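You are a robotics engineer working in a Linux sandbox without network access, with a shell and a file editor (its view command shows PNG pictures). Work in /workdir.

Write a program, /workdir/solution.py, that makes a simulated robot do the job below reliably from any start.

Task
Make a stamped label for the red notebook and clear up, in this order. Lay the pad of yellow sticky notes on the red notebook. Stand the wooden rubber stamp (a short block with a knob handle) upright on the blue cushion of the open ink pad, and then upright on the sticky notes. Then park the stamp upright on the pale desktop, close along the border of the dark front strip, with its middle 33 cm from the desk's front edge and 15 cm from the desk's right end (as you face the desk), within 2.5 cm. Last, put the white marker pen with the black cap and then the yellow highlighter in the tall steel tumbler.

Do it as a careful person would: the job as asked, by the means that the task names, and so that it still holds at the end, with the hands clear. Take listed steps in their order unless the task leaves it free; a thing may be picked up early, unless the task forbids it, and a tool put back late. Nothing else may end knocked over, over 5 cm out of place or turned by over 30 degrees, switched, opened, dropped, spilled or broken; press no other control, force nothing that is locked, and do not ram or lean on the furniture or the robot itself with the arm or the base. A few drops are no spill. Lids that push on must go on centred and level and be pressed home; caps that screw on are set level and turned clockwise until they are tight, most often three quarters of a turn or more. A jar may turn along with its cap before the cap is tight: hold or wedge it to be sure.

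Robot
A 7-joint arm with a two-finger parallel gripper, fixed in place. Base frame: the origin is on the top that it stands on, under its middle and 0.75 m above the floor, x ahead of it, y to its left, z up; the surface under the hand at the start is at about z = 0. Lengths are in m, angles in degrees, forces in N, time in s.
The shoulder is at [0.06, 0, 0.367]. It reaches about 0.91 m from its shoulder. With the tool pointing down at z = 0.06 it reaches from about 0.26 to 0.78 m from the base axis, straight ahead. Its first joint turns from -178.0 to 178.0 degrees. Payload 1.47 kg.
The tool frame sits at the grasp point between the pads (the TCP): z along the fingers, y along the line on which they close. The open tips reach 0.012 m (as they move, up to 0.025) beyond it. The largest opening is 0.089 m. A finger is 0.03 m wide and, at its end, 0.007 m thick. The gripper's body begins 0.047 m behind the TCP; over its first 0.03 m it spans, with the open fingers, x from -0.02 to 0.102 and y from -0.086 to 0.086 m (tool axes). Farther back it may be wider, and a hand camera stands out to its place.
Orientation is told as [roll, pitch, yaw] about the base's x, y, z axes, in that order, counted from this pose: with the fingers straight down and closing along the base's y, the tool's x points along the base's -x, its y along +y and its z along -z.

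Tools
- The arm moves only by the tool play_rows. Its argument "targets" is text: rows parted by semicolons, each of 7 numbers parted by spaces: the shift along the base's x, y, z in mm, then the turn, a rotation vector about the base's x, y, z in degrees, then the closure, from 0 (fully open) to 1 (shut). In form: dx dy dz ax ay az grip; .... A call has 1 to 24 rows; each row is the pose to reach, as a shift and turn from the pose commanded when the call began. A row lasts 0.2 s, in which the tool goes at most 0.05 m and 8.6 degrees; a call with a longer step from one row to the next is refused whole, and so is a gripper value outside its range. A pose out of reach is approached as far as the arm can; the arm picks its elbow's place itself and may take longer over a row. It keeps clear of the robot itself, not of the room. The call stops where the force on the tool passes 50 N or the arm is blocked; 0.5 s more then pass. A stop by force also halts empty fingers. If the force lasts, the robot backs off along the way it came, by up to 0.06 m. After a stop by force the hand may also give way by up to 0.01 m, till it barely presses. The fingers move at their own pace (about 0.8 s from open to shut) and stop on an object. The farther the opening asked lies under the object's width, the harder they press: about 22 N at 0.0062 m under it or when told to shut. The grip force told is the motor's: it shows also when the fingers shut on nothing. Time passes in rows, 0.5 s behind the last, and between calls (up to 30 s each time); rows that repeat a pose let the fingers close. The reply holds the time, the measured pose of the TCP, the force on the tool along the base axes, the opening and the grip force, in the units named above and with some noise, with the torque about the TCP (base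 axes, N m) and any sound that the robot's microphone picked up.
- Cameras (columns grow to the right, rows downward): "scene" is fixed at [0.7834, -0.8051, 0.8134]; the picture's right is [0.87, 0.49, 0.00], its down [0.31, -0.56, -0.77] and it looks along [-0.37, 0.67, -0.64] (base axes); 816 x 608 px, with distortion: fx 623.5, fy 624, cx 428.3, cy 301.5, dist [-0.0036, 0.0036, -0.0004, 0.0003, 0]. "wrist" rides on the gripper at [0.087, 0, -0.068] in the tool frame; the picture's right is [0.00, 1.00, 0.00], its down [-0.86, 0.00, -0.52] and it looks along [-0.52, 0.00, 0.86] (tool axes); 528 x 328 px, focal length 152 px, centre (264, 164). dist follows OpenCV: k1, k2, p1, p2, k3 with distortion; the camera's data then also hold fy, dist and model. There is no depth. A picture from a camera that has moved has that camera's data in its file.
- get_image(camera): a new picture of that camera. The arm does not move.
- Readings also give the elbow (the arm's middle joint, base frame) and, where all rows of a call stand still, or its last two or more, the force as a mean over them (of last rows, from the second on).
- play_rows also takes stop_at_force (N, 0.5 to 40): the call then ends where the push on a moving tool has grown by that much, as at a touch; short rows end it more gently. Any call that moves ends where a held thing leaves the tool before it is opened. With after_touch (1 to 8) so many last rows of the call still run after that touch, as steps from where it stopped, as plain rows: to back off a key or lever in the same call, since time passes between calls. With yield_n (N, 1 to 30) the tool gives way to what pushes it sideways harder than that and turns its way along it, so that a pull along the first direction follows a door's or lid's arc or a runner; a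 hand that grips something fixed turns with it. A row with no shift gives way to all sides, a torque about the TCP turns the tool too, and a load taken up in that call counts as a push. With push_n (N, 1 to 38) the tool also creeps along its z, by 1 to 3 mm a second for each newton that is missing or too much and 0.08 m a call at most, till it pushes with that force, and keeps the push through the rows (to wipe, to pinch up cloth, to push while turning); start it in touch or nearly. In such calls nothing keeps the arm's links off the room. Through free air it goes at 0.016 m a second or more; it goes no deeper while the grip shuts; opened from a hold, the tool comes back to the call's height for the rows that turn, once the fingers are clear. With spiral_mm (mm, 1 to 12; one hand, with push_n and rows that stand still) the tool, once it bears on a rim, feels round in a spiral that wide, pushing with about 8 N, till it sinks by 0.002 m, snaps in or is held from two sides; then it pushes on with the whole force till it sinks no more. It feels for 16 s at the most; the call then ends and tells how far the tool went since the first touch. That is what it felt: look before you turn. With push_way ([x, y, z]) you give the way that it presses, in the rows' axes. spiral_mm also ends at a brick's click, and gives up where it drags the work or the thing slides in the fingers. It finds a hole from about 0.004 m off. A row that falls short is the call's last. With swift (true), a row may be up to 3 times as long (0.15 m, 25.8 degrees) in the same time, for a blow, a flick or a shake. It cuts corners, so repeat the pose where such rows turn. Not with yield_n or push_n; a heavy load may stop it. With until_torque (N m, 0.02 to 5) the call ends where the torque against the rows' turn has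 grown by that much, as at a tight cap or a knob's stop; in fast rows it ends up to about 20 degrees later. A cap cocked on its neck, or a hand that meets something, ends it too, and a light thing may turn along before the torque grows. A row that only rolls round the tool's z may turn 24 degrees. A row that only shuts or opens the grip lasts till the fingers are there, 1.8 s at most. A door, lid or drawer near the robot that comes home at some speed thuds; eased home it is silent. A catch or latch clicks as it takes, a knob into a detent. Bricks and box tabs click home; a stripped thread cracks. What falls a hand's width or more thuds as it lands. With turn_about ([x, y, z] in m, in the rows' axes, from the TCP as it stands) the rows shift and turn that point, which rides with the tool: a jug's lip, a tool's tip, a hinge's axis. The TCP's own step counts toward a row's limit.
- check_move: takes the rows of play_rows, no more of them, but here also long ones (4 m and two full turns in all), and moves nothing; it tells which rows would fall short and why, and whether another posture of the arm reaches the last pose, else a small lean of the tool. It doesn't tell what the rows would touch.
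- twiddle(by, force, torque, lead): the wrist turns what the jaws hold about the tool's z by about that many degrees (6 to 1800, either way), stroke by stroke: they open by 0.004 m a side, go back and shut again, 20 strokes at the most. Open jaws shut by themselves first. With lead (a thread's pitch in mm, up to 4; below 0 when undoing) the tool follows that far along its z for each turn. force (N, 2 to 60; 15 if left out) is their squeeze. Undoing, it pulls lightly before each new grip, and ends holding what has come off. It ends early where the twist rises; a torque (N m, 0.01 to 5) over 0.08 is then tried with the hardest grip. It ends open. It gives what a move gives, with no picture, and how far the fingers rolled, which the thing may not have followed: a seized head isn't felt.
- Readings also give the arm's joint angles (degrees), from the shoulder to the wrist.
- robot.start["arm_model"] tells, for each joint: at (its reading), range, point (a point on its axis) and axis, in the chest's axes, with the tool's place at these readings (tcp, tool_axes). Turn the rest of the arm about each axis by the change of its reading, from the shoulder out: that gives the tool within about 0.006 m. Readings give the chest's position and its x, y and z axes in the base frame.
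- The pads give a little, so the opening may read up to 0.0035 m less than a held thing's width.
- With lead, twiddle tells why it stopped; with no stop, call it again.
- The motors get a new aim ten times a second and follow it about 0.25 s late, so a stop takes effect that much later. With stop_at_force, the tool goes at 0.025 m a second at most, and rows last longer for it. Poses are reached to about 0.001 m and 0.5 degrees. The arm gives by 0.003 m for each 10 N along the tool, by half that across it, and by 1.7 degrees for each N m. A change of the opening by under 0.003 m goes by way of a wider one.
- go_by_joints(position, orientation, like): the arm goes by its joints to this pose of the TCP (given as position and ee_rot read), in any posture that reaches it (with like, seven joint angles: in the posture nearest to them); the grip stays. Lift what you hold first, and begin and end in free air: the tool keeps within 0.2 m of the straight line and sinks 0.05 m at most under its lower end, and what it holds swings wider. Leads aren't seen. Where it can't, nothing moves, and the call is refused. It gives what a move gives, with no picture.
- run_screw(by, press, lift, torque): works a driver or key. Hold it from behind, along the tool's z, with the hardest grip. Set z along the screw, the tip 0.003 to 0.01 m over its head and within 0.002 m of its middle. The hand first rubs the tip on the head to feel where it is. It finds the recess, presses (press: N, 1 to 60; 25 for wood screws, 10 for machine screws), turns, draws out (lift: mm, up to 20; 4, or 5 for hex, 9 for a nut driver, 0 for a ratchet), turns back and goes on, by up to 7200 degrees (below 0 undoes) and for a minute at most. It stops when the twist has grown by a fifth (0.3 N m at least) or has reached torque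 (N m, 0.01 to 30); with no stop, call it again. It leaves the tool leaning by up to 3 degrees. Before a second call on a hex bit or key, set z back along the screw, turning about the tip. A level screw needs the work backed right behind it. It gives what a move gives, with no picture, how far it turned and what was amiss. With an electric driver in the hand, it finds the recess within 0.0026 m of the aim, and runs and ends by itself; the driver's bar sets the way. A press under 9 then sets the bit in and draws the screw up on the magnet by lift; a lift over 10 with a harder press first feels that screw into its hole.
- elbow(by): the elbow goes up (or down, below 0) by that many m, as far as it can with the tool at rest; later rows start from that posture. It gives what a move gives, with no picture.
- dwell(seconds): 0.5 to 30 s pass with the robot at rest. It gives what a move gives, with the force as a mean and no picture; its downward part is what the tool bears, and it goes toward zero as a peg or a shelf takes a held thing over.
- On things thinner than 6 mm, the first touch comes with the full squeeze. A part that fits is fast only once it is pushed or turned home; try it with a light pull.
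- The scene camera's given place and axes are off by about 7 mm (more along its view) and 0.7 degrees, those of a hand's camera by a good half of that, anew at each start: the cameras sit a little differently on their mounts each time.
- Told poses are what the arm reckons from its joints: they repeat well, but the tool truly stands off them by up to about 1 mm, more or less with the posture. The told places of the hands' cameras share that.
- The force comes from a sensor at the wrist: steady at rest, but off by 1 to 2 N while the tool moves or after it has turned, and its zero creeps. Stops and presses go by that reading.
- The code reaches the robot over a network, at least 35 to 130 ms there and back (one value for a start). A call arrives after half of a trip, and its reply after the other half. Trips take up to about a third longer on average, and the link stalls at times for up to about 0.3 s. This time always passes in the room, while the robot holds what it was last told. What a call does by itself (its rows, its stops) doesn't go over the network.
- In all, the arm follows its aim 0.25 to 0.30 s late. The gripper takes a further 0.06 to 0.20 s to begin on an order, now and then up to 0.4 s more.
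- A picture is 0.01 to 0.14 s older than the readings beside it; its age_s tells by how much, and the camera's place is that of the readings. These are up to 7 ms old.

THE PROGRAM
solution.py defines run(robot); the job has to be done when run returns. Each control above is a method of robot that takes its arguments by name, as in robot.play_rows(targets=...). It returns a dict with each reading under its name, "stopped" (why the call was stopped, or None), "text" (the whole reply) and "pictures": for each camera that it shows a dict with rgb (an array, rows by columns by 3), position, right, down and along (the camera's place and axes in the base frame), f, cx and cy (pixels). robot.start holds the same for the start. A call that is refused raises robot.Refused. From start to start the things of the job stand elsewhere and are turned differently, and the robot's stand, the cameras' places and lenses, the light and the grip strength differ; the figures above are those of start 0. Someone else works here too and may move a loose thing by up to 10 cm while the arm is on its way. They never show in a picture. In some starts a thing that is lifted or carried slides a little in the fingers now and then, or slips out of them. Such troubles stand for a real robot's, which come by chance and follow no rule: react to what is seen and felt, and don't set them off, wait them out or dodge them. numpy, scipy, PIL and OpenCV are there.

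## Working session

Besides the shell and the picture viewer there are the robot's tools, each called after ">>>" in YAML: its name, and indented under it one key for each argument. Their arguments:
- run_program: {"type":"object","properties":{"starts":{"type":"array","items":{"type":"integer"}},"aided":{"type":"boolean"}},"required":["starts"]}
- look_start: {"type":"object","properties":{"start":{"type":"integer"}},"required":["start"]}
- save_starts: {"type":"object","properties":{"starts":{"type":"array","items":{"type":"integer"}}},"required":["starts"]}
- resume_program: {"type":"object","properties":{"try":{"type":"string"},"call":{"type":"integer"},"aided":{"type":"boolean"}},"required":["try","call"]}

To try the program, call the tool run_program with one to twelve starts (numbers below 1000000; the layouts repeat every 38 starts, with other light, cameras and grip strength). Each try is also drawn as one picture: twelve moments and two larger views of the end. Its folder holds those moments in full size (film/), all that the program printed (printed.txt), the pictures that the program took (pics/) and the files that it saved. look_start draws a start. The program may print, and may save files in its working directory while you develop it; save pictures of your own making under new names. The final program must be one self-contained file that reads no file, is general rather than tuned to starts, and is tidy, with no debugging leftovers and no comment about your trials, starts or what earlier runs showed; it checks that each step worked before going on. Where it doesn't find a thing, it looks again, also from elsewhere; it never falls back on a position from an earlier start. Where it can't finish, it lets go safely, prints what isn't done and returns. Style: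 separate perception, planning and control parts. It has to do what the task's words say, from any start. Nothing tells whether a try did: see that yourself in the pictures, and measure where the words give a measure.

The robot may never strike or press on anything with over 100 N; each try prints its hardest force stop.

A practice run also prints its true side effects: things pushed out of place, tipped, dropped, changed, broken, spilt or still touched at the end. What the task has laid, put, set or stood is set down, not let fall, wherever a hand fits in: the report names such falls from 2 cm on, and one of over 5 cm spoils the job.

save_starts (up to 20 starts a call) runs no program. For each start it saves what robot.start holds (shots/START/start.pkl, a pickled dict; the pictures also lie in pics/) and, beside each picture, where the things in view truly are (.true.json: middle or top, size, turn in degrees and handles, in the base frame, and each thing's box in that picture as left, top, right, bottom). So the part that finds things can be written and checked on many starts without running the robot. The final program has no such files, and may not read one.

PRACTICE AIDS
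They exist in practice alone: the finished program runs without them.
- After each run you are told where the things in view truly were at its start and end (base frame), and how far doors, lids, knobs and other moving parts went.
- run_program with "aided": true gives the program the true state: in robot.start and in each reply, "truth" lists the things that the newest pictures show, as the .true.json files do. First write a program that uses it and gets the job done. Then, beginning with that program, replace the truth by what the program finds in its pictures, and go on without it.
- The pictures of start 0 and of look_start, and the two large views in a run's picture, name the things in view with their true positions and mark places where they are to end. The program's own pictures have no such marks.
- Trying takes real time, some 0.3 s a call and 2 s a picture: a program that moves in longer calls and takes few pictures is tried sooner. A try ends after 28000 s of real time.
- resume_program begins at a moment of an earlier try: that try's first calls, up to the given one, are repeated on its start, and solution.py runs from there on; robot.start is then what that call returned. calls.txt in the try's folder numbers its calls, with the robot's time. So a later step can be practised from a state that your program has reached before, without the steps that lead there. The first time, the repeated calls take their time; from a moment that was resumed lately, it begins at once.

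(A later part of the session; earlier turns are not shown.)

```bash
cd /workdir && cat src/b_world.py
```

```text
STANDING = np.array([0.03, 0.03, 0.0003, 0.003, 0.003, 0.4])
FALLEN = np.array([0.03, 0.03, 0.006, 0.1, 0.1, 0.4])
GRIPPED = np.array([0.002, 0.0005, 0.002, 0.01, 0.03, 0.01])
SLIDING = np.array([0.004, 0.0005, 0.004, 0.02, 0.3, 0.02])
NUDGED = np.array([0.008, 0.008, 0.001, 0.003, 0.003, 0.15])
RELEASED = np.array([0.002, 0.002, 0.001, 0.003, 0.003, 0.04])


class PoseFilter:
    """Kalman filter over the poses of things and the cameras' offsets from their told poses.

    The errors are small shifts and turns: a free thing's in the base's axes about its origin,
    a camera's in its told frame, and the held thing's, whose pose is kept relative to the tool,
    in the tool's axes about the point where the pads touch it.
    """

    MOUNT_SPREADS = {"wrist": (0.005, 0.008), "scene": (0.009, 0.014)}
    MODEL_ERROR = np.array([0.0006, 0.0006, 0.0006, 0.005, 0.005, 0.008])
    SURPRISE = 30.0

    def __init__(self):
        names = [*self.MOUNT_SPREADS, *SIZE]
        self.slots = {name: slice(6 * k, 6 * k + 6) for k, name in enumerate(names)}
        self.poses = {camera: np.eye(4) for camera in self.MOUNT_SPREADS}
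        self.held = self.contact = None
        self.covariance = np.zeros((6 * len(names), 6 * len(names)))
        self.doubt_all()

    def place(self, name, tool):
        return tool @ self.poses[name] if name == self.held else self.poses[name].copy()

    def hinge(self, name, place, tool):
        return tool @ pose(self.contact) if name == self.held else pose(place[:3, 3])

    def spread(self, name):
        return np.sqrt(np.diag(self.covariance)[self.slots[name]])

    def restart(self, name, start, spread):
        """Forgets what was known of a pose."""
        slot = self.slots[name]
        self.poses[name] = start.copy()
        self.covariance[slot] = self.covariance[:, slot] = 0
        self.covariance[slot, slot] = np.diag(spread ** 2)

    def doubt_all(self):
        """Goes back to the cameras' told poses, and keeps the things' poses as first guesses only."""
        for name, matrix in self.poses.items():
            if name in SIZE:
                self.restart(name, matrix, np.hypot(STANDING, 0.08 * (np.arange(6) < 2)))
            else:
                self.restart(name, np.eye(4), np.repeat(self.MOUNT_SPREADS[name], 3))

    def loosen(self, name, spread):
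        self.covariance[self.slots[name], self.slots[name]] += np.diag(spread ** 2)

    def update(self, name, sighting):
        """Takes in a sighting, unless it is too far from what is known; tells whether it did."""
        view = sighting.view
        place = self.place(name, view.tool)
        own = sighting.slopes(place, self.hinge(name, place, view.tool))
        slopes = np.zeros((len(own), len(self.covariance)))
        slopes[:, self.slots[name]] = own
        slopes[:, self.slots[view.source]] = -sighting.slopes(place, view.told)
        misses, free = sighting.misses(place), np.hstack([own, sighting.bias_slopes])
        roots = np.sqrt(sighting.weights + 1e-3)
        regular = free @ np.linalg.lstsq(free * roots[:, None], misses * roots, rcond=1e-5)[0]
        shared = np.column_stack([own * self.MODEL_ERROR, sighting.bias_slopes * (HALO_SPREAD, 0.5, 0.5),
                                  np.full(len(own), 0.5)])
        covariance = (slopes @ self.covariance @ slopes.T + shared @ shared.T
                      + np.diag((1 + (misses - regular) ** 2) / roots ** 2))
        if regular @ np.linalg.solve(covariance, regular) > self.SURPRISE:
            return False
        gain = np.linalg.solve(covariance, slopes @ self.covariance).T
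        change = gain @ misses
        self.covariance -= gain @ covariance @ gain.T
        for name, matrix in self.poses.items():
            pivot = self.hinge(name, matrix, np.eye(4))[:3, 3] if name in SIZE else np.zeros(3)
            self.poses[name] = nudged(matrix, change[self.slots[name]], pivot)
        return True


def disc(radius, spacing):
    """Points of a level grid within a radius of the origin."""
    steps = np.arange(-radius, radius, spacing)
    points = np.dstack([*np.meshgrid(steps, steps), np.zeros((len(steps),) * 2)]).reshape(-1, 3)
    return points[np.linalg.norm(points, axis=1) < radius]


def nearest_twin(name, place, other):
    """Of the poses in which a symmetric thing looks as at a place, the one most like another."""
    twins = [place @ turn(Z, angle) for angle in deg(np.arange(0, 360, SYMMETRY.get(name, 360)))]
    return min(twins, key=lambda twin: np.linalg.norm(twin - other))


def resting_poses(name):
    """The ways in which a thing may lie on a level top at the origin, in steps of its turn."""
    width = SIZE[name][1]
    rests = [(pose(width / 2 * Z) if name in PENS else pose(), SYMMETRY.get(name, 360))]
    if name == STAMP:
        rests += [(pose((0, KNOB_HEIGHT, KNOB_RADIUS)) @ turn(X, deg(90)), 360),
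                  (pose((0.061, 0, 0.035)) @ turn(Y, deg(-108)), 360)]
    return [[turn(Z, angle) @ rest for angle in deg(np.arange(0, period, 10))] for rest, period in rests]


def resting_way(name, place):
    """The resting pose that a thing would settle into from a pose, apart from its turn."""
    rests = [way[0] @ turn(Z, angle) for way in resting_poses(name) for angle in (0, np.pi)]
    return max(rests, key=lambda rest: rest[2, :3] @ place[2, :3])


class World:
    """What is known of the desk and the things on it."""

    ORDER = (NOTEBOOK, NOTES, CUSHION, HIGHLIGHTER, STAMP, TUMBLER, MARKER)
    LEAST_QUALITY, SURE_QUALITY = 0.45, 0.6

    def __init__(self, arm):
        self.arm, self.filter = arm, PoseFilter()
        self.desk, self.pale = None, {}
        self.stowed, self.handled = set(), set()
        self.false_places = {name: [] for name in SIZE}
        self.taking_tool = self.taken_from = self.dropped = None

    @property
    def held(self):
        return self.filter.held

    @property
    def in_hand(self):
        return self.filter.poses.get(self.held)

    def places(self):
        """Poses of the things that are known to be on the desk."""
        return {name: place.copy() for name, place in self.filter.poses.items()
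                if name in SIZE and name != self.held and name not in self.stowed}

    def view(self, source, picture, joints, tool, opening):
        frames = self.arm.frames(joints)
        spheres = [carried(frame, link) for frame, link in zip(frames, LINK_SPHERES)]
        view = View(source, picture, self.filter, tool, np.vstack(spheres + [carried(tool, hand_spheres(opening))]))
        if source in self.pale:
            view.maps = cue_maps(view.rgb / self.pale[source])
        return view

    def _known(self):
        return [name for name in self.ORDER if name in self.filter.poses and name not in self.stowed]

    def _bases(self, name):
        """The flat things on which a thing may lie."""
        return [base for base in (NOTEBOOK, CUSHION, NOTES) if name in HELD_WIDTH and base != name and base in self.places()]

    def _top(self, base, points, grown=0.0):
        """Height of a flat thing's top under some points; 0 beside it."""
        place = self.filter.poses[base]
        tops = [(0, np.divide(SIZE[base][:2], 2), SIZE[base][2])]
        if base == CUSHION:
            tops = [(0, CASE_HALF, SIZE[base][2]), (LID_OFFSET, CASE_HALF, LID_FLOOR)]
        local = apply(np.linalg.inv(place), points)[..., :2]
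        return np.max([(np.abs(local - (0, offset)) < np.add(half, grown)).all(-1) * (place[2, 3] + height)
                       for offset, half, height in tops], 0)

    def _ground(self, name, points, grown=0.0):
        """Height of what a thing would lie on at some points."""
        return np.max([np.zeros(len(points))] + [self._top(base, points, grown) for base in self._bases(name)], 0)

    def beneath(self, name):
        """The flat things on which a thing lies, wholly or in part."""
        places = self.places()
        if name not in places:
            return []
        points = carried(places[name], thing_spheres(name))[:, :3]
        return [base for base in self._bases(name) if (self._top(base, points) > 0).any()]

    def levelled(self, name, place):
        """A pose set level on what lies beneath it."""
        rest = resting_way(name, place)
        axis, height = 0 if rest[2, 2] > 0.5 else 2, self._ground(name, place[None, :3, 3])[0] + rest[2, 3]
        return level_pose(*place[:2, 3], height, bearing(place[:3, axis]) - bearing(rest[:3, axis])) @ pose(axes=rest[:3, :3])

    def _looseness(self, name, place):
        """How far a thing found at a place may be from lying or standing level."""
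        if name == self.held:
            return SLIDING
        if name not in self.handled:
            return STANDING
        if place[2, 3] > SIZE[TUMBLER][2]:
            return FALLEN
        points = carried(place, thing_spheres(name))[:, :3]
        low, high = self._ground(name, points).min(), self._ground(name, points, 0.005).max()
        return STANDING if high - low < 0.002 and abs(low - LID_FLOOR) > 0.002 else FALLEN

    def _fit(self, views, name, place):
        tool, height_doubt = views[0].tool, max(self.filter.spread(view.source)[2] for view in views)
        spread = np.hypot(self._looseness(name, place), height_doubt * (np.arange(6) == 2))
        others = [(other, self.filter.place(other, tool)) for other in self._known() if other != name]
        return fit(views, name, place, self.filter.hinge(name, place, tool), spread, others)

    def _guesses(self, view, name, around):
        """Poses that may suit a view: in the hand, around a pose, or anywhere on the desk."""
        if name == self.held:
            slides = np.array(list(itertools.product(np.arange(-0.018, 0.019, 0.006), [0], (-0.006, 0, 0.006, 0.012))))
            contact = self.filter.contact
            rests = [view.tool @ nudged(self.in_hand, np.append(np.zeros(3), angle * Y), contact)
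                     for angle in deg(np.arange(-90, 91, 3))]
            return sweep(view, name, rests, np.zeros((1, 3))) + sweep(view, name, rests, slides @ view.tool[:3, :3].T)
        centre, reach = (self.arm.shoulder, 1.0) if around is None else (around[:3, 3], 0.35 if name == self.dropped else 0.13)
        shifts = disc(reach, 0.012 if name == NOTEBOOK else 0.006) + centre * (1, 1, 0)
        local = self.desk.local(shifts)
        shifts = shifts[(self.desk.inset(shifts) > -0.02) & (local[:, 0] > -0.05) & (local[:, 1] < Desk.FREE_DEPTH + 0.1)]
        if name in self.handled:
            shifts[:, 2] = self._ground(name, shifts)
        ways, regions = resting_poses(name)[:None if name in self.handled else 1], [shifts]
        if name == HIGHLIGHTER and NOTES in self.places():
            on_yellow = self._top(NOTES, shifts, 0.012) > 0
            regions = [shifts[~on_yellow], shifts[on_yellow]]
        return [place for rests in ways for region in regions if len(region)
                for place in sweep(view, name, rests, region, on_desk=True)]

    def _appeal(self, match):
        """A match's merit, less a charge for how far it has the held thing slide between the pads or swing upwards."""
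        if match.name != self.held or not match.sightings:
            return match.merit
        in_hand, contact = np.linalg.inv(match.sightings[0].view.tool) @ match.place, self.filter.contact
        slide = np.linalg.norm(apply(in_hand @ np.linalg.inv(self.in_hand), contact[None]) - contact)
        rise = (self.taking_tool @ in_hand - self.taken_from)[2, 3]
        return match.merit - 6 * slide - 10 * max(rise - 0.005, 0)

    def _search(self, views, name, around=None):
        """The match that suits some views best."""
        matches = [self._fit([view], name, place) for view in views for place in self._guesses(view, name, around)]
        matches = [match for match in matches if all(pose_gap(match.place, place)[0] > 0.04 for place in self.false_places[name])]
        if len(views) > 1:
            matches = [self._fit(views, name, match.place) for match in sorted(matches, key=self._appeal)[-5:]]
        return max(matches, key=self._appeal, default=Match(name, around, []))

    def _confirm(self, matches):
        """Takes in those of some one-view matches that are clear and suit what is known; tells if the best did."""
        clear = sorted((match for match in matches if match.quality > self.LEAST_QUALITY), key=lambda match: -match.merit)
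        taken = [self.filter.update(match.name, *match.sightings) for match in clear]
        return bool(taken) and taken[0]

    def _adopt(self, views, name, place):
        """Starts a thing's pose anew."""
        looseness = self._looseness(name, place)
        start = np.linalg.inv(views[0].tool) @ place if name == self.held else place
        self.filter.restart(name, self.levelled(name, start) if looseness is STANDING else start, looseness)
        self._confirm([self._fit([view], name, place) for view in views])

    def _follow(self, views, name, sought):
        """Updates a thing's pose, looking round it if it isn't just where it was; tells whether it was seen."""
        place = self.filter.place(name, views[0].tool)
        matches = [self._fit([view], name, place) for view in views]
        usual = Match(name, place, [sighting for match in matches for sighting in match.sightings])
        if sought or (usual.quality < self.LEAST_QUALITY and usual.worth > 0.5):
            rival = self._search(views, name, place)
            tipped = name == STAMP and len(views) == 1 and abs(rival.place[2, 2] - place[2, 2]) > 0.5
            lead = 0.04 if sought and name != self.held and not tipped else 0.15
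            leads = rival.quality > usual.quality + lead and (rival.worth > 0.75 * usual.worth or usual.quality < 0.3)
            if (rival.quality > self.SURE_QUALITY and (leads or self._appeal(rival) > max(usual.merit, 0) + lead + 0.03)
                    and self._appeal(rival) > (0.3 if name == TUMBLER else 0.1 if sought else 0.15)):
                place = nearest_twin(name, rival.place, place)
                if not self._confirm([self._fit([view], name, place) for view in views]):
                    self._adopt(views, name, place)
                return True
        if self._confirm(matches):
            return True
        if sought and usual.quality > self.SURE_QUALITY and usual.worth > 0.3:
            self.filter.loosen(name, SLIDING if name == self.held else NUDGED)
            return self._confirm(matches)
        return False

    def _calibrate(self, matches):
        """Works out the cameras' offsets and the things' poses anew from some one-view matches."""
        self.filter.doubt_all()
        self._confirm(matches)

    def survey(self, views):
        """Finds the things that aren't known yet, and the cameras' offsets, in views of the whole desk."""
        for source in self.filter.MOUNT_SPREADS:
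            self.pale[source] = self.desk.pale([view for view in views if view.source == source])
        for view in views:
            view.maps = cue_maps(view.rgb / self.pale[view.source])
        matches = []
        for name in self.ORDER:
            if name in self.filter.poses or self.locate(views, name):
                matches += [self._search([view], name, self.filter.poses[name]) for view in views]
                self._calibrate(matches)
        self._calibrate([self._fit([view], name, self.filter.poses[name]) for view in views for name in self._known()])

    def locate(self, views, name):
        """Looks for a thing all over the desk; tells whether it was found."""
        match = self._search(views, name)
        if match.merit > 0.15:
            self._adopt(views, name, match.place)
        return match.merit > 0.15

    def forget(self, name):
        """Drops a pose that may be an illusion; searches pass over it until the false places are cleared."""
        self.false_places[name].append(self.filter.poses.pop(name))

    def observe(self, views, sought=()):
        """Takes in views made at one pose of the arm; returns the names of the things seen in them."""
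        for name in self._known():
            self.filter.loosen(name, 0.15 * (GRIPPED if name == self.held else RELEASED))
        return {name for name in self._known() if self._follow(views, name, name in sought or name == self.held)}

    def take(self, name, tool, width):
        """The fingers have closed on a thing."""
        in_hand, contact = gripped(name, self.filter.poses[name], tool, width)
        self.filter.held, self.filter.contact = name, contact
        self.taking_tool, self.taken_from = tool, tool @ in_hand
        self.filter.restart(name, in_hand, GRIPPED)
        self.handled.add(name)
        self.false_places[name].clear()

    def release(self, tool, dropped=False):
        """The held thing has been set down level, or it has dropped and may have gone far."""
        name, place = self.held, tool @ self.in_hand
        self.filter.held, self.dropped = None, name if dropped else None
        self.filter.restart(name, self.levelled(name, place), RELEASED)

    def lies_on_rim(self, view, name):
        """Tells whether a pen is seen lying across the tumbler's rim, and notes its pose if so."""
        rim = self.filter.poses[TUMBLER][:3, 3] + SIZE[TUMBLER][2] * Z
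        places = sweep(view, name, resting_poses(name)[0], rim + disc(SIZE[TUMBLER][0] / 2, 0.004))
        match = max((self._fit([view], name, place) for place in places), key=self._appeal, default=Match(name, rim, []))
        if match.merit > 0.2:
            self._adopt([view], name, match.place)
        return match.merit > 0.2

    def tumbler_inside(self, view):
        """A map of the log colours within the tumbler's rim; nan outside it."""
        steps = np.linspace(-1, 1, 45) * (TUMBLER_BORE - 0.003)
        grid = np.dstack([*np.meshgrid(steps, steps), np.zeros((len(steps),) * 2)])
        pixels = view.project(self.filter.poses[TUMBLER][:3, 3] + SIZE[TUMBLER][2] * Z + grid).astype(np.float32)
        logs = np.log(cv2.remap(cv2.GaussianBlur(view.rgb, (0, 0), 0.8), pixels, None, cv2.INTER_LINEAR) + 15)
        return np.where(np.linalg.norm(grid, axis=-1, keepdims=True) <= steps[-1], logs, np.nan)


def changed_share(before, after):
    """The share of a map of log colours that has changed, apart from exposure and small shifts."""
    after = after - np.nanmedian(after - before)
    low = ndimage.minimum_filter(np.nan_to_num(before, nan=9), (5, 5, 1))
    high = ndimage.maximum_filter(np.nan_to_num(before, nan=0), (5, 5, 1))
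    return (np.maximum(after - high, low - after).max(-1) > 0.15).sum() / np.isfinite(before[..., 0]).sum()
```

```bash
cd /workdir && cat src/c_plan.py src/d_control.py
```

```text
# =============================================================================
# Planning
# =============================================================================

@dataclass
class Load:
    """What rides on the wrist: the hand at some opening and maybe a thing in it."""
    opening: float
    name: str = None
    in_hand: np.ndarray = None

    def held_spheres(self):
        return carried(self.in_hand, thing_spheres(self.name))

    def loosened(self):
        """The load with the fingers opened for letting go."""
        return replace(self, opening=min(self.opening + OPEN_WIDTH[self.name] - HELD_WIDTH[self.name], FULL_OPENING))


@dataclass
class Station:
    """A working pose and the poses close by for coming and leaving, each with its posture and the fingers' opening."""
    entry_opening: float
    exit_opening: float
    tool: np.ndarray
    joints: np.ndarray
    entry: np.ndarray
    entry_joints: np.ndarray
    exit: np.ndarray
    exit_joints: np.ndarray

    def following(self, before, after, turning):
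        """The station after the thing that it was planned for has proved to lie a little elsewhere."""
        spin = turn(Z, turning * Rotation.from_matrix(after[:3, :3] @ before[:3, :3].T).as_rotvec()[2])
        motion = pose(after[:3, 3]) @ spin @ pose(-before[:3, 3])
        return replace(self, tool=motion @ self.tool, entry=motion @ self.entry, exit=motion @ self.exit)


def thing_prisms(name, place):
    """The obstacles that a thing makes."""
    length, width, height = SIZE[name]
    top = place[2, 3] + height
    if name == TUMBLER:
        return [Prism(place, (0, 0), width / 2, 0, top, TUMBLER_BORE)]
    if name == CUSHION:
        return [Prism(place, CASE_HALF, 0, 0, top + 0.002), Prism(place @ pose(LID_OFFSET * Y), CASE_HALF, 0, 0, place[2, 3] + LID_RIM)]
    if name == NOTEBOOK:
        return [Prism(place, (length / 2 + 0.002, width / 2), 0, 0, top + 0.002)]
    spheres = carried(place, thing_spheres(name))
    frame = turn(Z, yaw_of(place))
    local = spheres[:, :3] @ frame[:3, :3]
    low, high = (local - spheres[:, 3:]).min(0), (local + spheres[:, 3:]).max(0)
    return [Prism(frame @ pose((low + high) / 2), tuple((high - low)[:2] / 2), 0, 0, high[2])]


def least_gap(spheres, prisms):
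    gaps = [(prism.distance(spheres[..., :3]) - spheres[..., 3]).min(-1) for prism in prisms]
    return np.min(gaps, 0)


def mutual_gap(a, b):
    squares = (dot(a[..., :3], a[..., :3])[..., :, None] + dot(b[..., :3], b[..., :3])[..., None, :]
               - 2 * a[..., :3] @ np.swapaxes(b[..., :3], -1, -2))
    return (np.sqrt(np.maximum(squares, 0)) - a[..., :, None, 3] - b[..., None, :, 3]).min((-1, -2))


def shortfall(value, wanted):
    """Cost that is 0 from the wanted value on and 1 at zero."""
    return np.clip(1 - value / wanted, 0, None) ** 2


def cheapest(costs, count):
    """Indices of the lowest finite costs."""
    return np.argsort(costs)[:min(count, np.isfinite(costs).sum())]


class Planner:
    """Rates poses and finds paths among the things that the world model knows.

    Gaps are told in four columns: to the desktop, from the hand to obstacles,
    from the held thing to obstacles, and from the arm to obstacles or itself.
    """

    LEAST_GAPS = np.array([-0.001, 0.002, 0.001, 0.004])
    TRAVEL_GAPS = np.array([0.03, 0.02, 0.02, 0.015])
    SWIVELS = deg([0, -30, 30])
    JOINT_WEIGHTS = np.array([1.0, 1.5, 0.7, 1.0, 0.4, 0.6, 0.25])

    def __init__(self, arm, world):
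        self.arm, self.world = arm, world
        self.random = np.random.default_rng(0)

    def obstacles(self, *ignored):
        """What to keep clear of; fingers may come close to what an ignored thing lies on."""
        places, desk = self.world.places(), self.world.desk
        loose = [place[:3, 3] for name, place in places.items() if name in HELD_WIDTH]
        prisms = STAND + ([desk.clutter(loose)] if desk else [])
        if TUMBLER not in places:
            prisms.append(Prism(pose(), (2, 2), 0, 0, SIZE[TUMBLER][2]))
        bases = {base for name in ignored if name in HELD_WIDTH for base in self.world.beneath(name)}
        for name, place in places.items():
            if name not in ignored:
                prisms += thing_prisms(name, shifted(place, -0.004 * Z) if name in bases else place)
        return prisms

    def _hand_gaps(self, tools, load, prisms):
        hand = carried(tools, hand_spheres(load.opening))
        floor = (hand[..., 2] - hand[..., 3]).min(-1)
        held_gap = np.ones_like(floor)
        if load.name:
            held = carried(tools, load.held_spheres())
            floor = np.minimum(floor, (held[..., 2] - held[..., 3]).min(-1))
            held_gap = least_gap(held, prisms)
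        return np.stack([floor, least_gap(hand, prisms), held_gap], -1)

    def _arm_gap(self, frames, load, prisms):
        links = [carried(frames[..., k, :, :], spheres) for k, spheres in enumerate(LINK_SPHERES)]
        hand = hand_spheres(load.opening)
        hand = hand[hand[:, 3] > 0.01]
        if load.name:
            hand = np.vstack([hand, load.held_spheres()])
        hand = carried(frames[..., 6, :, :], hand)
        moving = np.concatenate(links[1:], -2)
        return np.min([
            least_gap(moving, prisms), (moving[..., 2] - moving[..., 3]).min(-1),
            mutual_gap(np.concatenate(links[:3], -2), np.concatenate(links[4:] + [hand], -2)),
            mutual_gap(np.concatenate(links[3:5], -2), hand) + 0.005], 0)

    def gaps(self, joints, load, prisms):
        frames = self.arm.frames(joints)
        return np.concatenate([self._hand_gaps(frames[..., 6, :, :], load, prisms),
                               self._arm_gap(frames, load, prisms)[..., None]], -1)

    def rate(self, tools, load, prisms):
        """Best posture and its cost for each tool pose; the cost is inf where there is none."""
        joints, costs = np.full((len(tools), 7), np.nan), np.full(len(tools), np.inf)
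        hand = self._hand_gaps(tools, load, prisms)
        free = np.flatnonzero((hand >= self.LEAST_GAPS[:3]).all(1))
        if not len(free):
            return joints, costs
        options, swivels = self.arm.postures(tools[free], self.SWIVELS)
        valid = ~np.isnan(options[..., 0]) & (np.abs(swivels) < deg(70))
        angles = options[valid]
        gap = self._arm_gap(self.arm.frames(angles), load, prisms)
        cost = np.full(valid.shape, np.inf)
        cost[valid] = np.where(gap < self.LEAST_GAPS[3], np.inf, (
            3 * shortfall(gap, 0.05) + 3 * shortfall(self.arm.leeway(angles), deg(25))
            + 3 * shortfall(self.arm.bend(angles), deg(30)) + swivels[valid] ** 2
            + 2 * np.clip(np.abs(angles[:, 4]) - deg(80), 0, None)))
        joints[free] = options[np.arange(len(free)), cost.argmin(1)]
        costs[free] = cost.min(1) + 2 * shortfall(hand[free, 1:], 0.02).sum(1)
        return joints, costs

    def _keeps_clear(self, path, load, prisms, margins):
        """Whether a path keeps its margins; near its ends, the ends' own gaps are allowed."""
        gaps = self.gaps(path, load, prisms)
        places = self.arm.tool(path)[:, :3, 3]
        needed = np.broadcast_to(margins, gaps.shape)
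        for end in (0, -1):
            away = np.linalg.norm(places - places[end], axis=1)[:, None]
            needed = np.minimum(needed, np.minimum(gaps[end] - 0.002, 0.8 * gaps[end]) + 0.08 * away)
        return bool((gaps >= needed).all())

    def line(self, joints, shift, load, prisms):
        """The posture after a straight shift of the tool, or None if that is barred."""
        start, path = self.arm.tool(joints), [joints]
        for part in np.linspace(0, 1, int(np.linalg.norm(shift) / 0.015) + 2)[1:]:
            step = self.arm.nearest(shifted(start, part * shift), path[-1])
            if step is None or np.abs(step - path[-1]).max() > deg(30) or self.arm.leeway(step) < deg(2):
                return None
            path.append(step)
        clear = ((self.gaps(path[-1], load, prisms) >= self.LEAST_GAPS).all()
                 and self._keeps_clear(np.array(path), load, prisms, self.LEAST_GAPS + 0.001))
        return path[-1] if clear else None

    def way_out(self, joints, shifts, load, prisms):
        """The first of some shifts that leads into the open, else the most open one, with its end posture; or None."""
        best, most_room = None, -np.inf
        for shift in shifts:
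            end = self.line(joints, shift, load, prisms)
            room = -np.inf if end is None else self.gaps(end, load, prisms)[1:].min()
            if room > self.TRAVEL_GAPS[1:].min():
                return shift, end
            if room > most_room + 0.003:
                best, most_room = (shift, end), room
        return best

    def _leg_is_free(self, start, end, load, prisms):
        path = np.linspace(start, end, int(np.abs((end - start) * self.JOINT_WEIGHTS).max() / deg(1.2)) + 3)
        if load.name:
            inside = self.world.desk.inset(self.arm.tool(path)[:, :3, 3])
            if inside.min() < min(0.06, inside[0], inside[-1]) - 0.02:
                return False
        return self._keeps_clear(path, load, prisms, self.TRAVEL_GAPS)

    def _detours(self, start, goal):
        """Postures above both ends and on the way between them."""
        postures = []
        for joints in (start, goal, (start + goal) / 2):
            tool = self.arm.tool(joints)
            out = heading(self.arm.outward(tool[:3, 3]))
            reach = (tool[:3, 3] - self.arm.shoulder) @ out
            for rise, draw in itertools.product((0.05, 0.12, 0.22), (0, 0.5)):
                postures.append(self.arm.nearest(shifted(tool, rise * Z + draw * (0.5 - reach) * out), joints))
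            for height in (0.3, 0.45):
                place = (self.arm.shoulder + 0.45 * out) * (1, 1, 0) + height * Z
                ready = self.arm.postures(tool_pose(place, bearing(out))[None], np.zeros(1))[0][0, 0]
                postures.append(np.append(ready[:6], joints[6]))
        return [p for p in postures if p is not None and not np.isnan(p).any()]

    def _escape(self, joints, load, prisms):
        """Postures, each a short step from the last, that lead from a tight place into the open."""
        postures = []
        for _ in range(10):
            steps = joints + self.random.normal(0, deg(3), (120, 7)) / np.sqrt(self.JOINT_WEIGHTS)
            room = np.column_stack([self.gaps(steps, load, prisms) / self.TRAVEL_GAPS, self.arm.leeway(steps) / deg(3)])
            best = np.log(np.clip(room, 1e-6, (8, 3, 3, 3, 3))).sum(1).argmax()
            joints = steps[best]
            postures.append(joints)
            if room[best, :3].min() > 3:
                break
        return postures

    def route(self, start, goal, load, prisms):
        """Postures that lead from start to goal by straight joint moves, or None."""
        if self._leg_is_free(start, goal, load, prisms):
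            return [goal]
        nodes, tested = [start, goal], {(0, 1): False}
        extra = self._detours(start, goal)
        needed = np.minimum(self.TRAVEL_GAPS, 0.7 * self.gaps(np.array(nodes), load, prisms).min(0))
        for _ in range(3):
            nodes += [p for p in extra if self.arm.leeway(p) > deg(2) and (self.gaps(p, load, prisms) >= needed).all()]
            chain = self._shortest_chain(np.array(nodes), tested, load, prisms)
            if chain:
                return chain
            picks = self.random.integers(len(nodes), size=(20, 2))
            extra = [*(np.array(nodes)[picks].mean(1) + self.random.normal(0, deg(14), (20, 7))),
                     *self._escape(start, load, prisms), *self._escape(goal, load, prisms)]
        return None

    def _shortest_chain(self, nodes, tested, load, prisms):
        """Lazy roadmap search from node 0 to node 1: legs are tested only when they are used."""
        lengths = np.linalg.norm((nodes[:, None] - nodes) * self.JOINT_WEIGHTS, axis=-1) + 0.25
        while True:
            for (a, b), free in tested.items():
                if not free:
                    lengths[a, b] = lengths[b, a] = np.inf
            total, before = dijkstra(lengths, indices=0, return_predecessors=True)
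            if np.isinf(total[1]):
                return None
            chain = [1]
            while chain[0] != 0:
                chain.insert(0, before[chain[0]])
            for leg in (tuple(sorted(pair)) for pair in zip(chain, chain[1:])):
                if leg not in tested:
                    tested[leg] = self._leg_is_free(nodes[leg[0]], nodes[leg[1]], load, prisms)
                if not tested[leg]:
                    break
            else:
                return list(nodes[chain[1:]])


# =============================================================================
# Control
# =============================================================================

class Controller:
    """Makes the robot's calls and keeps its latest readings."""

    TOOL_DOWN = np.diag([-1.0, 1.0, -1.0])
    MOST_ROWS = 24

    def __init__(self, robot, arm):
        self.robot, self.arm = robot, arm
        self.readings = robot.start
        self.aim = self.tool
        self.closure = 1 - min(self.opening / FULL_OPENING, 1)

    @property
    def tool(self):
        turned = Rotation.from_euler("xyz", self.readings["ee_rot"], degrees=True).as_matrix()
        return pose(self.readings["position"], turned @ self.TOOL_DOWN)

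    @property
    def joints(self):
        return deg(self.readings["joint angles"])

    @property
    def opening(self):
        return self.readings["finger_gap"]

    def _settle(self, reply, target):
        """Takes in a reply; tells whether the tool came to its target."""
        self.readings = reply
        distance, angle = pose_gap(self.tool, target)
        arrived = not reply["stopped"] and distance < 0.004 and angle < deg(2)
        self.aim = target if arrived else self.tool
        return arrived

    def _play(self, targets, **options):
        for first in range(0, len(targets), self.MOST_ROWS):
            batch, rows = targets[first:first + self.MOST_ROWS], []
            for target in batch:
                shift = 1000 * (target[:3, 3] - self.aim[:3, 3])
                spin = Rotation.from_matrix(target[:3, :3] @ self.aim[:3, :3].T).as_rotvec(degrees=True)
                rows.append(" ".join(f"{value:.3f}" for value in (*shift, *spin, self.closure)))
            if not self._settle(self.robot.play_rows(targets="; ".join(rows), **options), batch[-1]):
                return False
        return True

    def _line(self, start, target, step):
        distance, angle = pose_gap(start, target)
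        spin = Rotation.from_matrix(target[:3, :3] @ start[:3, :3].T).as_rotvec()
        return [pose(start[:3, 3] + part * (target[:3, 3] - start[:3, 3]),
                     Rotation.from_rotvec(part * spin).as_matrix() @ start[:3, :3])
                for part in np.linspace(0, 1, int(max(distance / step, angle / deg(6))) + 2)[1:]]

    def slide(self, target, step=0.02, touch=None):
        """Moves the tool in a straight line; tells whether it arrived.

        With touch, the move ends where the push on the tool has grown by that force.
        """
        options = {"stop_at_force": touch} if touch else {}
        for _ in range(2):
            arrived = self._play(self._line(self.aim, target, step), **options)
            if arrived or self.readings["stopped"]:
                break
        return arrived

    def wipe(self, shift, force):
        """Moves the tool along a level top while it presses down on it."""
        self._play(self._line(self.aim, shifted(self.aim, shift), 0.004), push_n=force, push_way=[0, 0, -1])
        self.aim = self.tool

    def _swing(self, joints):
        target = self.arm.tool(joints)
        angles = Rotation.from_matrix(target[:3, :3] @ self.TOOL_DOWN).as_euler("xyz", degrees=True)
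        return self._settle(self.robot.go_by_joints(
            position=target[:3, 3].tolist(), orientation=angles.tolist(), like=np.degrees(joints).tolist()), target)

    def _trace(self, start, end):
        stops = [self.aim, *self.arm.tool(np.linspace(start, end, 4)[1:])]
        return self._play([target for a, b in zip(stops, stops[1:]) for target in self._line(a, b, 0.02)])

    def follow(self, goal):
        """Moves all joints evenly to a posture; tells whether the tool arrived.

        The robot refuses joint moves close to things. There, rows trace the same way.
        """
        count = int(np.abs(goal - self.joints).max() / deg(12)) + 2
        path, done = np.linspace(self.joints, goal, count + 1), 0
        while done < count:
            for end in sorted({count, count - 1, (done + count) // 2, done + 1} - {done}, reverse=True):
                try:
                    arrived = self._swing(path[end])
                    break
                except self.robot.Refused:
                    continue
            else:
                arrived = self._trace(path[done], path[end])
            if not arrived:
                return False
            done = end
        return True

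    def set_opening(self, opening):
        closure = float(np.clip(1 - opening / FULL_OPENING, 0, 1))
        if abs(closure - self.closure) > 0.01:
            self.closure = closure
            self._play([self.aim])
            if self.readings["stopped"]:
                self._play([self.aim])

    def picture(self, camera):
        return self.robot.get_image(camera=camera)["pictures"][camera]
```

```bash
cd /workdir && cat src/c_transfer.py
```

```text
GROUND_GAP = 0.0013


def pinch(spot, azimuth, tilt, flip, width, depth):
    """Tool pose whose fingers, tilted along a low thing, reach a depth below a spot on it."""
    corner = np.clip(tilt / deg(25), -1, 1) * FINGER_HALF_WIDTH
    ahead = fingertip(width) * np.sin(tilt) - corner * np.cos(tilt)
    drop = fingertip(width) * np.cos(tilt) + FINGER_HALF_WIDTH * abs(np.sin(tilt))
    return tool_pose(spot - ahead * heading(azimuth) + (drop - depth) * Z, azimuth, tilt, flip)


def lying_frame(origin, axis):
    """Frame whose x runs along an axis and whose y is level."""
    across = unit(np.cross(Z, axis))
    return pose(origin, np.column_stack([axis, across, np.cross(axis, across)]))


def notes_grips(place):
    for azimuth, tilt, back in itertools.product(
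            deg([0, 90, 180, 270]), deg([-12, 0, 12, 24, 34, 42, 50, 56]), (0, 0.014, 0.026)):
        tool = pinch(-back * heading(azimuth), azimuth, tilt, 0, HELD_WIDTH[NOTES], -GROUND_GAP)
        yield place @ tool, 0.6 * abs(tilt) + 25 * back + 2000 * back ** 2


def standing_grips(place):
    knob = apply(place, KNOB_HEIGHT * Z[None])[0]
    for azimuth, tilt, deep in itertools.product(deg(np.arange(0, 360, 15)), deg([0, 15, 30, 45, 58]), (0.006, 0.016)):
        yield tool_pose(knob, azimuth, tilt) @ pose(-deep * Z), 0.5 * tilt + 100 * (deep - 0.006)


def clear_of(spheres, openings, found):
    """Those of some grips whose hand keeps off some spheres as it closes."""
    hand = np.vstack([hand_spheres(opening) for opening in openings])
    return [(tool, cost) for tool, cost in found if mutual_gap(carried(tool, hand), spheres) > -0.002]


def knob_grips(place, opening):
    """Grips on a fallen stamp's knob."""
    knob, width = apply(place, KNOB_HEIGHT * Z[None])[0], HELD_WIDTH[STAMP]
    found = [(pinch(knob, bearing(-place[:3, 2]) + skew, tilt, flip, width, depth),
              abs(tilt - deg(45)) + 2 * abs(skew) + 300 * (0.012 - depth))
             for skew, tilt, flip, depth in itertools.product(
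                 deg([0, -20, 20]), deg([-20, 0, 20, 32, 45, 58]), (0, np.pi), (0.012, 0.008))]
    return clear_of(carried(place, thing_spheres(STAMP)[:-2]), (opening, width), found)


def block_grips(place, axis, opening):
    """Grips on a fallen stamp's block, across one of its axes."""
    half, found = np.divide(BLOCK, 2), []
    top = apply(place, half[2] * Z[None])[0] + np.abs(place[2, :3]) @ half * Z
    for side, skew, tilt, back, depth in itertools.product(
            deg([90, -90]), deg([0, -18, 18]), deg([0, 20, 35, 48, 58]), (0, 0.75), (0.022, 0.012)):
        way = heading(bearing(place[:3, axis]) + side)
        spot = top - back * (np.abs(way @ place[:3, :3]) @ half) * way
        found.append((pinch(spot, bearing(way) + skew, tilt, 0, BLOCK[axis], depth),
                      tilt + 5 * abs(skew) + back + 100 * (0.022 - depth)))
    return clear_of(carried(place, thing_spheres(STAMP)[-2:]), (opening, BLOCK[axis]), found)


def pen_grips(name, place, opening, skews):
    """Grips near the ends; a skewed one swings the pen round as the fingers close."""
    length, width, _ = SIZE[name]
    for end, inset, tilt, flip, lean, skew in itertools.product(
            (1, -1), (0.012, 0.017, 0.04), deg([-20, 0, 15, 30, 38, 45, 55, 63]), (0, np.pi), deg([0, -12, 12]), skews):
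        along = end * place[:3, 0]
        depth = width / 2 - GROUND_GAP - (opening / 2 + 0.003) * abs(np.sin(lean))
        frame = lying_frame(place[:3, 3] + (length / 2 - inset) * along, -along) @ turn(Z, skew) @ turn(X, lean)
        yield (frame @ pinch(np.zeros(3), 0.0, tilt, flip, width, depth),
               10 * abs(lean) + abs(tilt - deg(30)) + 0.4 * flip + 2 * (inset < 0.015) + 5 * abs(skew))


def grips(name, place):
    """Ways of taking hold of a thing, the plainest first: the fingers' opening before and after, tool poses and costs."""
    opening, width = OPEN_WIDTH[name], HELD_WIDTH[name]
    if name in PENS:
        ways = [(opening, width, list(pen_grips(name, place, opening, deg(skews))))
                for opening, skews in ((opening, [0]), (0.042, [-14, 14]), (0.05, [-28, 28]), (0.06, [-40, 40]))]
    elif name == NOTES:
        ways = [(opening, width, list(notes_grips(place)))]
    elif place[2, 2] > np.cos(deg(40)):
        ways = [(opening, width, list(standing_grips(place)))]
    else:
        ways = [(0.052, width, knob_grips(place, 0.052))]
        ways += [(BLOCK[axis] + 0.028, BLOCK[axis], block_grips(place, axis, BLOCK[axis] + 0.028))
                 for axis in (1, 0, 2) if abs(place[2, axis]) < 0.4]
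    return [(opening, width, *map(np.array, zip(*found))) for opening, width, found in ways if found]


def pressing_spots(name, place, out):
    """Points on a thing's top at which a fingertip can drag it."""
    length, width, height = SIZE[name]
    if name == NOTES:
        return [place[:3, 3] + height * Z - back * heading(out) for back in (0.012, 0.024)]
    if name in PENS:
        return [place[:3, 3] + width / 2 * Z + part * length * place[:3, 0] for part in (-0.42, -0.25, 0.25, 0.42)]
    return [apply(place, BLOCK_HEIGHT / 2 * Z[None])[0] + width / 2 * Z] if abs(place[2, 1]) > 0.9 else []


@dataclass
class Spot:
    """Goal for a thing that is set down on another one (base) or on the desk (no base).

    It is aimed at the offset, or up to the slack beside it, and counts within the tolerance.
    Alignment is the cost of a turn away from the offset's, or from whole periods on.
    """
    base: str
    offset: np.ndarray
    slack: float
    tolerance: float
    period: float = np.pi
    alignment: float = 0.05

    @property
    def support(self):
        return self.base

    def frame(self, places):
        return places[self.base] @ self.offset if self.base else self.offset

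    def poses(self, places, load):
        """For each turn, the two poses that are least off the aim and least close to other things."""
        frame, turns, swings = self.frame(places), deg(np.arange(0, 360, 10)), deg(np.arange(-180, 180, 45))
        shifts = np.vstack([np.zeros(3), self.slack * heading(bearing(-frame[:3, 3]) + swings)])
        poses = np.array([pose(frame[:3, 3]) @ turn(Z, angle) @ pose(axes=frame[:3, :3]) for angle in turns])
        poses = np.array([shifted(poses, shift) for shift in shifts])
        others = [prism for name, place in places.items() if name not in (load.name, self.base)
                  for prism in thing_prisms(name, place)]
        costs = (np.append(0, 1 + 0.1 * np.abs(swings))[:, None]
                 + self.alignment * np.minimum((wrap(turns, self.period) / deg(20)) ** 2, 3)
                 + 4 * shortfall(least_gap(carried(poses, thing_spheres(load.name)), STAND + others), 0.006))
        fingers = carried(np.linalg.inv(load.in_hand), finger_spheres(load.opening))
        if self.base and (fingers[:, 2] - fingers[:, 3]).min() < -0.004:
            costs += np.inf
        best = np.argsort(costs, 0)[:2], np.arange(len(turns))
        return poses[best].reshape(-1, 4, 4), costs[best].ravel()

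    def approaches(self, place):
        return [0.05 * Z, 0.025 * Z, 0.016 * Z]

    def holds(self, places, name):
        frame, place = self.frame(places), places[name]
        return np.linalg.norm((place - frame)[:2, 3]) < self.tolerance and place[2, 2] > np.cos(deg(12))


@dataclass
class Inside:
    """Goal for a pen: in the tumbler as deep as the fingers can follow, its ends off to one side."""
    length: float
    side: float
    lower_offset: float
    upper_offset: float

    base, support = TUMBLER, None
    RIM_GAP = 0.006

    def poses(self, places, load):
        hand, way, length = np.linalg.inv(load.in_hand), heading(self.side), self.length
        stand = (pose(places[TUMBLER][:3, 3] + self.lower_offset * way + TUMBLER_FLOOR * Z)
                 @ turn(np.cross(Z, way), (self.upper_offset - self.lower_offset) / length) @ pose(length / 2 * Z))
        upright = turn(Y, -np.copysign(np.pi / 2, hand[0, 3]))
        poses = np.array([stand @ turn(Z, angle) @ upright for angle in deg(np.arange(0, 360, 15))])
        spheres = carried(poses @ hand, hand_spheres(load.loosened().opening))
        rises, wall = np.arange(0.03, 0.12, 0.003), thing_prisms(TUMBLER, places[TUMBLER])
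        barred = np.array([least_gap(spheres + (0, 0, rise, 0), wall) < self.RIM_GAP for rise in rises])
        rise = np.where(barred, rises[:, None] + 0.003, rises[0]).max(0)
        return shifted(poses, rise[:, None] * Z), 20 * rise

    def depth(self, place):
        """How far the pen's lower end is below the rim."""
        return SIZE[TUMBLER][2] + self.length / 2 - place[2, 3]

    def approaches(self, place):
        return [(self.depth(place) + gap) * Z - self.lower_offset * heading(self.side) for gap in (0.03, 0.015)]

    def takes(self, places, place):
        """Whether a pen at a place hangs into the tumbler."""
        lower_end = place[:3, 3] - np.copysign(self.length / 2, place[2, 0]) * place[:3, 0] - places[TUMBLER][:3, 3]
        return np.hypot(*lower_end[:2]) < SIZE[TUMBLER][0] / 2 + 0.005 and lower_end[2] < SIZE[TUMBLER][2] - 0.03


@dataclass
class Beside:
    """Goal for a pen that serves as a rake: level, beside a far thing (base) and slanting round behind it."""
    base: str
    outward: float

    support = None
    STROKE = 0.09

    def _sideways(self, along, angle):
        """A direction turned from the pen's by an angle, towards the side on which the thing stands."""
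        return heading(bearing(along) + np.copysign(angle, wrap(bearing(along) - self.outward)))

    def stroke(self, tool, place):
        """The shift with which a pen at a place draws the thing nearer."""
        along = np.sign((place - tool)[:3, 3] @ place[:3, 0]) * place[:3, 0]
        return self.STROKE * self._sideways(along, deg(110))

    def poses(self, places, load):
        length, width, _ = SIZE[load.name]
        spheres, poses, costs = carried(places[self.base], thing_spheres(self.base)), [], []
        others = [prism for name, place in places.items() if name not in (load.name, self.base)
                  for prism in thing_prisms(name, place)]
        free_end = -np.sign(np.linalg.inv(load.in_hand)[0, 3])
        for slant in deg(np.outer((1, -1), np.arange(12, 50, 4))).ravel():
            along = heading(self.outward + slant)
            push = self._sideways(along, np.pi / 2)
            first = spheres[np.argmin(spheres[:, :3] @ push - spheres[:, 3])]
            middle = first[:3] - (first[3] + width / 2 + 0.004) * push - (length / 2 - 0.012) * along
            poses.append(level_pose(*middle[:2], width / 2 + 0.003, bearing(free_end * along)))
            track = carried(np.array([pose(part * self.STROKE * push) for part in (0.5, 1)]), spheres)
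            costs.append(-10 * abs(slant) if least_gap(track, STAND + others).min() > 0.005 else np.inf)
        return np.array(poses), np.array(costs)

    def approaches(self, place):
        return [0.04 * Z, 0.025 * Z]


class TransferPlanner(Planner):
    """Chooses how to take a thing so that it can be put where it belongs, and from where to look."""

    GRIP_BATCH = 30

    def _station(self, tool, joints, entries, entry_load, exits, exit_load, prisms):
        entry = self.way_out(joints, entries, entry_load, prisms)
        leave = entry and self.way_out(joints, exits, exit_load, prisms)
        return leave and Station(entry_load.opening, exit_load.opening, tool, joints,
                                 shifted(tool, entry[0]), entry[1], shifted(tool, leave[0]), leave[1])

    def retreats(self, tool):
        back = -tool[:3, 2]
        return [0.07 * back, 0.07 * unit(back + Z), 0.06 * Z, 0.04 * back]

    def lifts(self, tool):
        away = heading(self.arm.outward(tool[:3, 3]))
        back = unit(-tool[:3, 2] * (1, 1, 0))
        return [0.045 * Z, 0.025 * Z] + [0.02 * Z + reach * way for reach in (0.1, 0.05) for way in (back, away)]

    def _pick(self, load, opening, tool, joints):
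        return self._station(tool, joints, self.retreats(tool), Load(opening), self.lifts(tool), load, self.obstacles(load.name))

    def _rate_goal(self, load, goal, now):
        poses, costs = goal.poses(self.world.places(), load)
        tools = poses @ np.linalg.inv(load.in_hand)
        joints, effort = self.rate(tools, load.loosened(), self.obstacles(load.name, goal.support))
        way = np.nan_to_num(np.linalg.norm((joints - now) * self.JOINT_WEIGHTS, axis=-1))
        return tools, joints, costs + effort + 0.3 * way

    def _put(self, load, goal, tool, joints):
        return self._station(tool, joints, goal.approaches(tool @ load.in_hand), load, self.retreats(tool),
                             Load(load.loosened().opening), self.obstacles(load.name, goal.support))

    def puts(self, load, goal, now, steady=False):
        """Stations for putting a held thing at its goal, best first; steady favours the tool's present turn."""
        tools, joints, costs = self._rate_goal(load, goal, now)
        if steady:
            costs += 10 * Rotation.from_matrix(tools[:, :3, :3] @ self.arm.tool(now)[:3, :3].T).magnitude()
        return filter(None, (self._put(load, goal, tools[k], joints[k]) for k in cheapest(costs, 12)))

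    def transfers(self, name, goal):
        """Stations for taking a thing and for putting it at its goal, with their cost; best first."""
        for way in grips(name, self.world.places()[name]):
            yield from self._transfers(name, goal, *way)

    def _transfers(self, name, goal, opening, width, tools, costs):
        joints, effort = self.rate(tools, Load(opening), self.obstacles(name))
        costs = costs + effort
        waiting, options = list(cheapest(costs, len(costs))), []
        while waiting or options:
            batch, waiting = waiting[:self.GRIP_BATCH], waiting[self.GRIP_BATCH:]
            for k in batch:
                load = Load(width, name, gripped(name, self.world.places()[name], tools[k], width)[0])
                ends, end_joints, end_costs = self._rate_goal(load, goal, joints[k])
                options += [(costs[k] + end_costs[j], k, load, ends[j], end_joints[j]) for j in cheapest(end_costs, 2)]
            options.sort(key=lambda option: option[0])
            while options and (not waiting or options[0][0] < costs[waiting[0]] + 3):
                total, k, load, end, end_joints = options.pop(0)
                pick = self._pick(load, opening, tools[k], joints[k])
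                put = pick and self._put(load, goal, end, end_joints)
                if put:
                    yield pick, put, total

    def _awkwardness(self, name, places):
        """How hard a thing is to get at in some poses: far out, near other things, under the stand or at an edge."""
        spheres, prisms = carried(places, thing_spheres(name)), self.obstacles(name)
        reach = np.linalg.norm((places[..., :3, 3] - self.arm.shoulder)[..., :2], axis=-1)
        return (8 * np.clip(reach - 0.5, 0, None) + 2 * shortfall(least_gap(spheres, prisms), 0.06)
                + 3 * shortfall(least_gap(spheres, [replace(STAND[0], bottom=0)]), 0.12)
                + 3 * shortfall(self.world.desk.inset(spheres[..., :3]).min(-1), 0.08))

    def asides(self, name, place):
        """Goals on a free part of the desk, for gripping a thing anew; a fallen stamp may be just turned round."""
        rest = resting_poses(name)[0][0]
        spots = np.vstack([self.arm.shoulder * (1, 1, 0) + reach * heading(deg(np.arange(0, 360, 5)))
                           for reach in np.arange(0.3, 0.6, 0.03)])
        turned = np.array([[pose(spot) @ turn(Z, angle) @ rest for spot in spots] for angle in (0, np.pi / 2)])
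        spot = spots[np.argmin(self._awkwardness(name, turned).sum(0) + np.linalg.norm(spots - place[:3, 3], axis=1))]
        goals = [Spot(None, pose(spot) @ rest, 0.02, 0.05, alignment=0)]
        if name == STAMP and place[2, 2] < 0.5:
            lying = resting_way(name, place)
            knob_inwards = turn(Z, self.arm.outward(spot) - bearing(-lying[:3, 2])) @ pose(axes=lying[:3, :3])
            goals.append(Spot(None, pose(spot + (lying[2, 3] + 0.005) * Z) @ knob_inwards, 0.02, 0.05, 2 * np.pi, 2.0))
        return goals

    def pulls(self, name):
        """Stations for drawing a lying thing into easier reach with the shut fingers on its top; best first."""
        place, prisms = self.world.places()[name], self.obstacles(name)
        out = self.arm.outward(place[:3, 3])
        shifts = 0.06 * heading(out + deg(np.arange(0, 360, 20)))
        tracks = np.array([[shifted(place, part * shift) for part in (0, 0.25, 0.5, 1)] for shift in shifts])
        gaps, gains = least_gap(carried(tracks, thing_spheres(name)), prisms), self._awkwardness(name, tracks)
        free = gaps[:, 1:].min(1) > np.minimum(gaps[:, 0], 0.008)
        ways = cheapest(np.where(free & (gains[:, -1] < gains[:, 0] - 0.1), gains[:, -1], np.inf), 5)
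        presses = [(pinch(spot, out + swing, tilt, 0, 0.0, 0.0), abs(tilt - deg(30)) + 0.3 * abs(swing))
                   for spot in pressing_spots(name, place, out) for swing in deg([0, -90, 90, 180])
                   for tilt in deg([0, 20, 30, 40, 50, 56, 62])]
        if not presses:
            return
        tools, costs = map(np.array, zip(*presses))
        joints, effort = self.rate(tools, Load(0.0), prisms)
        for way, k in itertools.product(ways, cheapest(costs + effort, 4)):
            station = self._station(tools[k], joints[k], self.retreats(tools[k]), Load(0.0), [shifts[way]], Load(0.0), prisms)
            if station:
                yield station

    def rakes(self, name):
        """The pens with which a thing beyond easy reach can be drawn nearer, each with its goal."""
        places = self.world.places()
        goal = Beside(name, self.arm.outward(places[name][:3, 3]))
        is_far = name not in PENS and np.linalg.norm((places[name][:3, 3] - self.arm.shoulder)[:2]) > 0.845
        return ((pen, goal) for pen in PENS[::-1] if is_far and pen in places and any(self.transfers(pen, goal)))

    def stroke(self, station, load, goal):
        """As much of a rake's stroke from a station as is free."""
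        shift, prisms = goal.stroke(station.tool, station.tool @ load.in_hand), self.obstacles(load.name, goal.base)
        return shift * next((part for part in (1, 0.7, 0.4) if self.line(station.joints, part * shift, load, prisms) is not None), 0)

    def _free_postures(self, tools, costs, load):
        prisms = self.obstacles()
        joints, effort = self.rate(np.array(tools), load, prisms)
        return [joints[k] for k in cheapest(costs + effort, 30) if (self.gaps(joints[k], load, prisms) >= self.TRAVEL_GAPS).all()]

    def lookouts(self, place, load, height):
        """Postures, best first, in which the wrist camera looks down at a place from a height."""
        out, tools, costs = self.arm.outward(place), [], []
        is_far = np.linalg.norm((place - self.arm.shoulder)[:2]) > 0.4
        for swing, tilt, back, rise in itertools.product(
                deg([0, -45, 45, -90, 90, 180]), deg([25, 0, 45]), (0, 0.07, 0.14), (0, 0.06, 0.14)):
            tool = tool_pose((0, 0, 0), out + swing, tilt)
            eye = place + (height + rise) * Z - back * heading(out if is_far else out + np.pi)
            tools.append(shifted(tool, eye - tool[:3, :3] @ WRIST_CAMERA))
            costs.append(0.3 * abs(swing) + abs(tilt - deg(25)) + 10 * back + 8 * rise)
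        return self._free_postures(tools, costs, load)

    def overview(self, azimuth, reach, height, tilt, roll, load):
        """Postures for looking over a part of the desk."""
        foot = self.arm.shoulder * (1, 1, 0) + reach * heading(azimuth)
        rises = np.array([0, 0.05, 0.1])
        return self._free_postures([tool_pose(foot + (height + rise) * Z, azimuth, tilt, roll) for rise in rises], 20 * rises, load)
```

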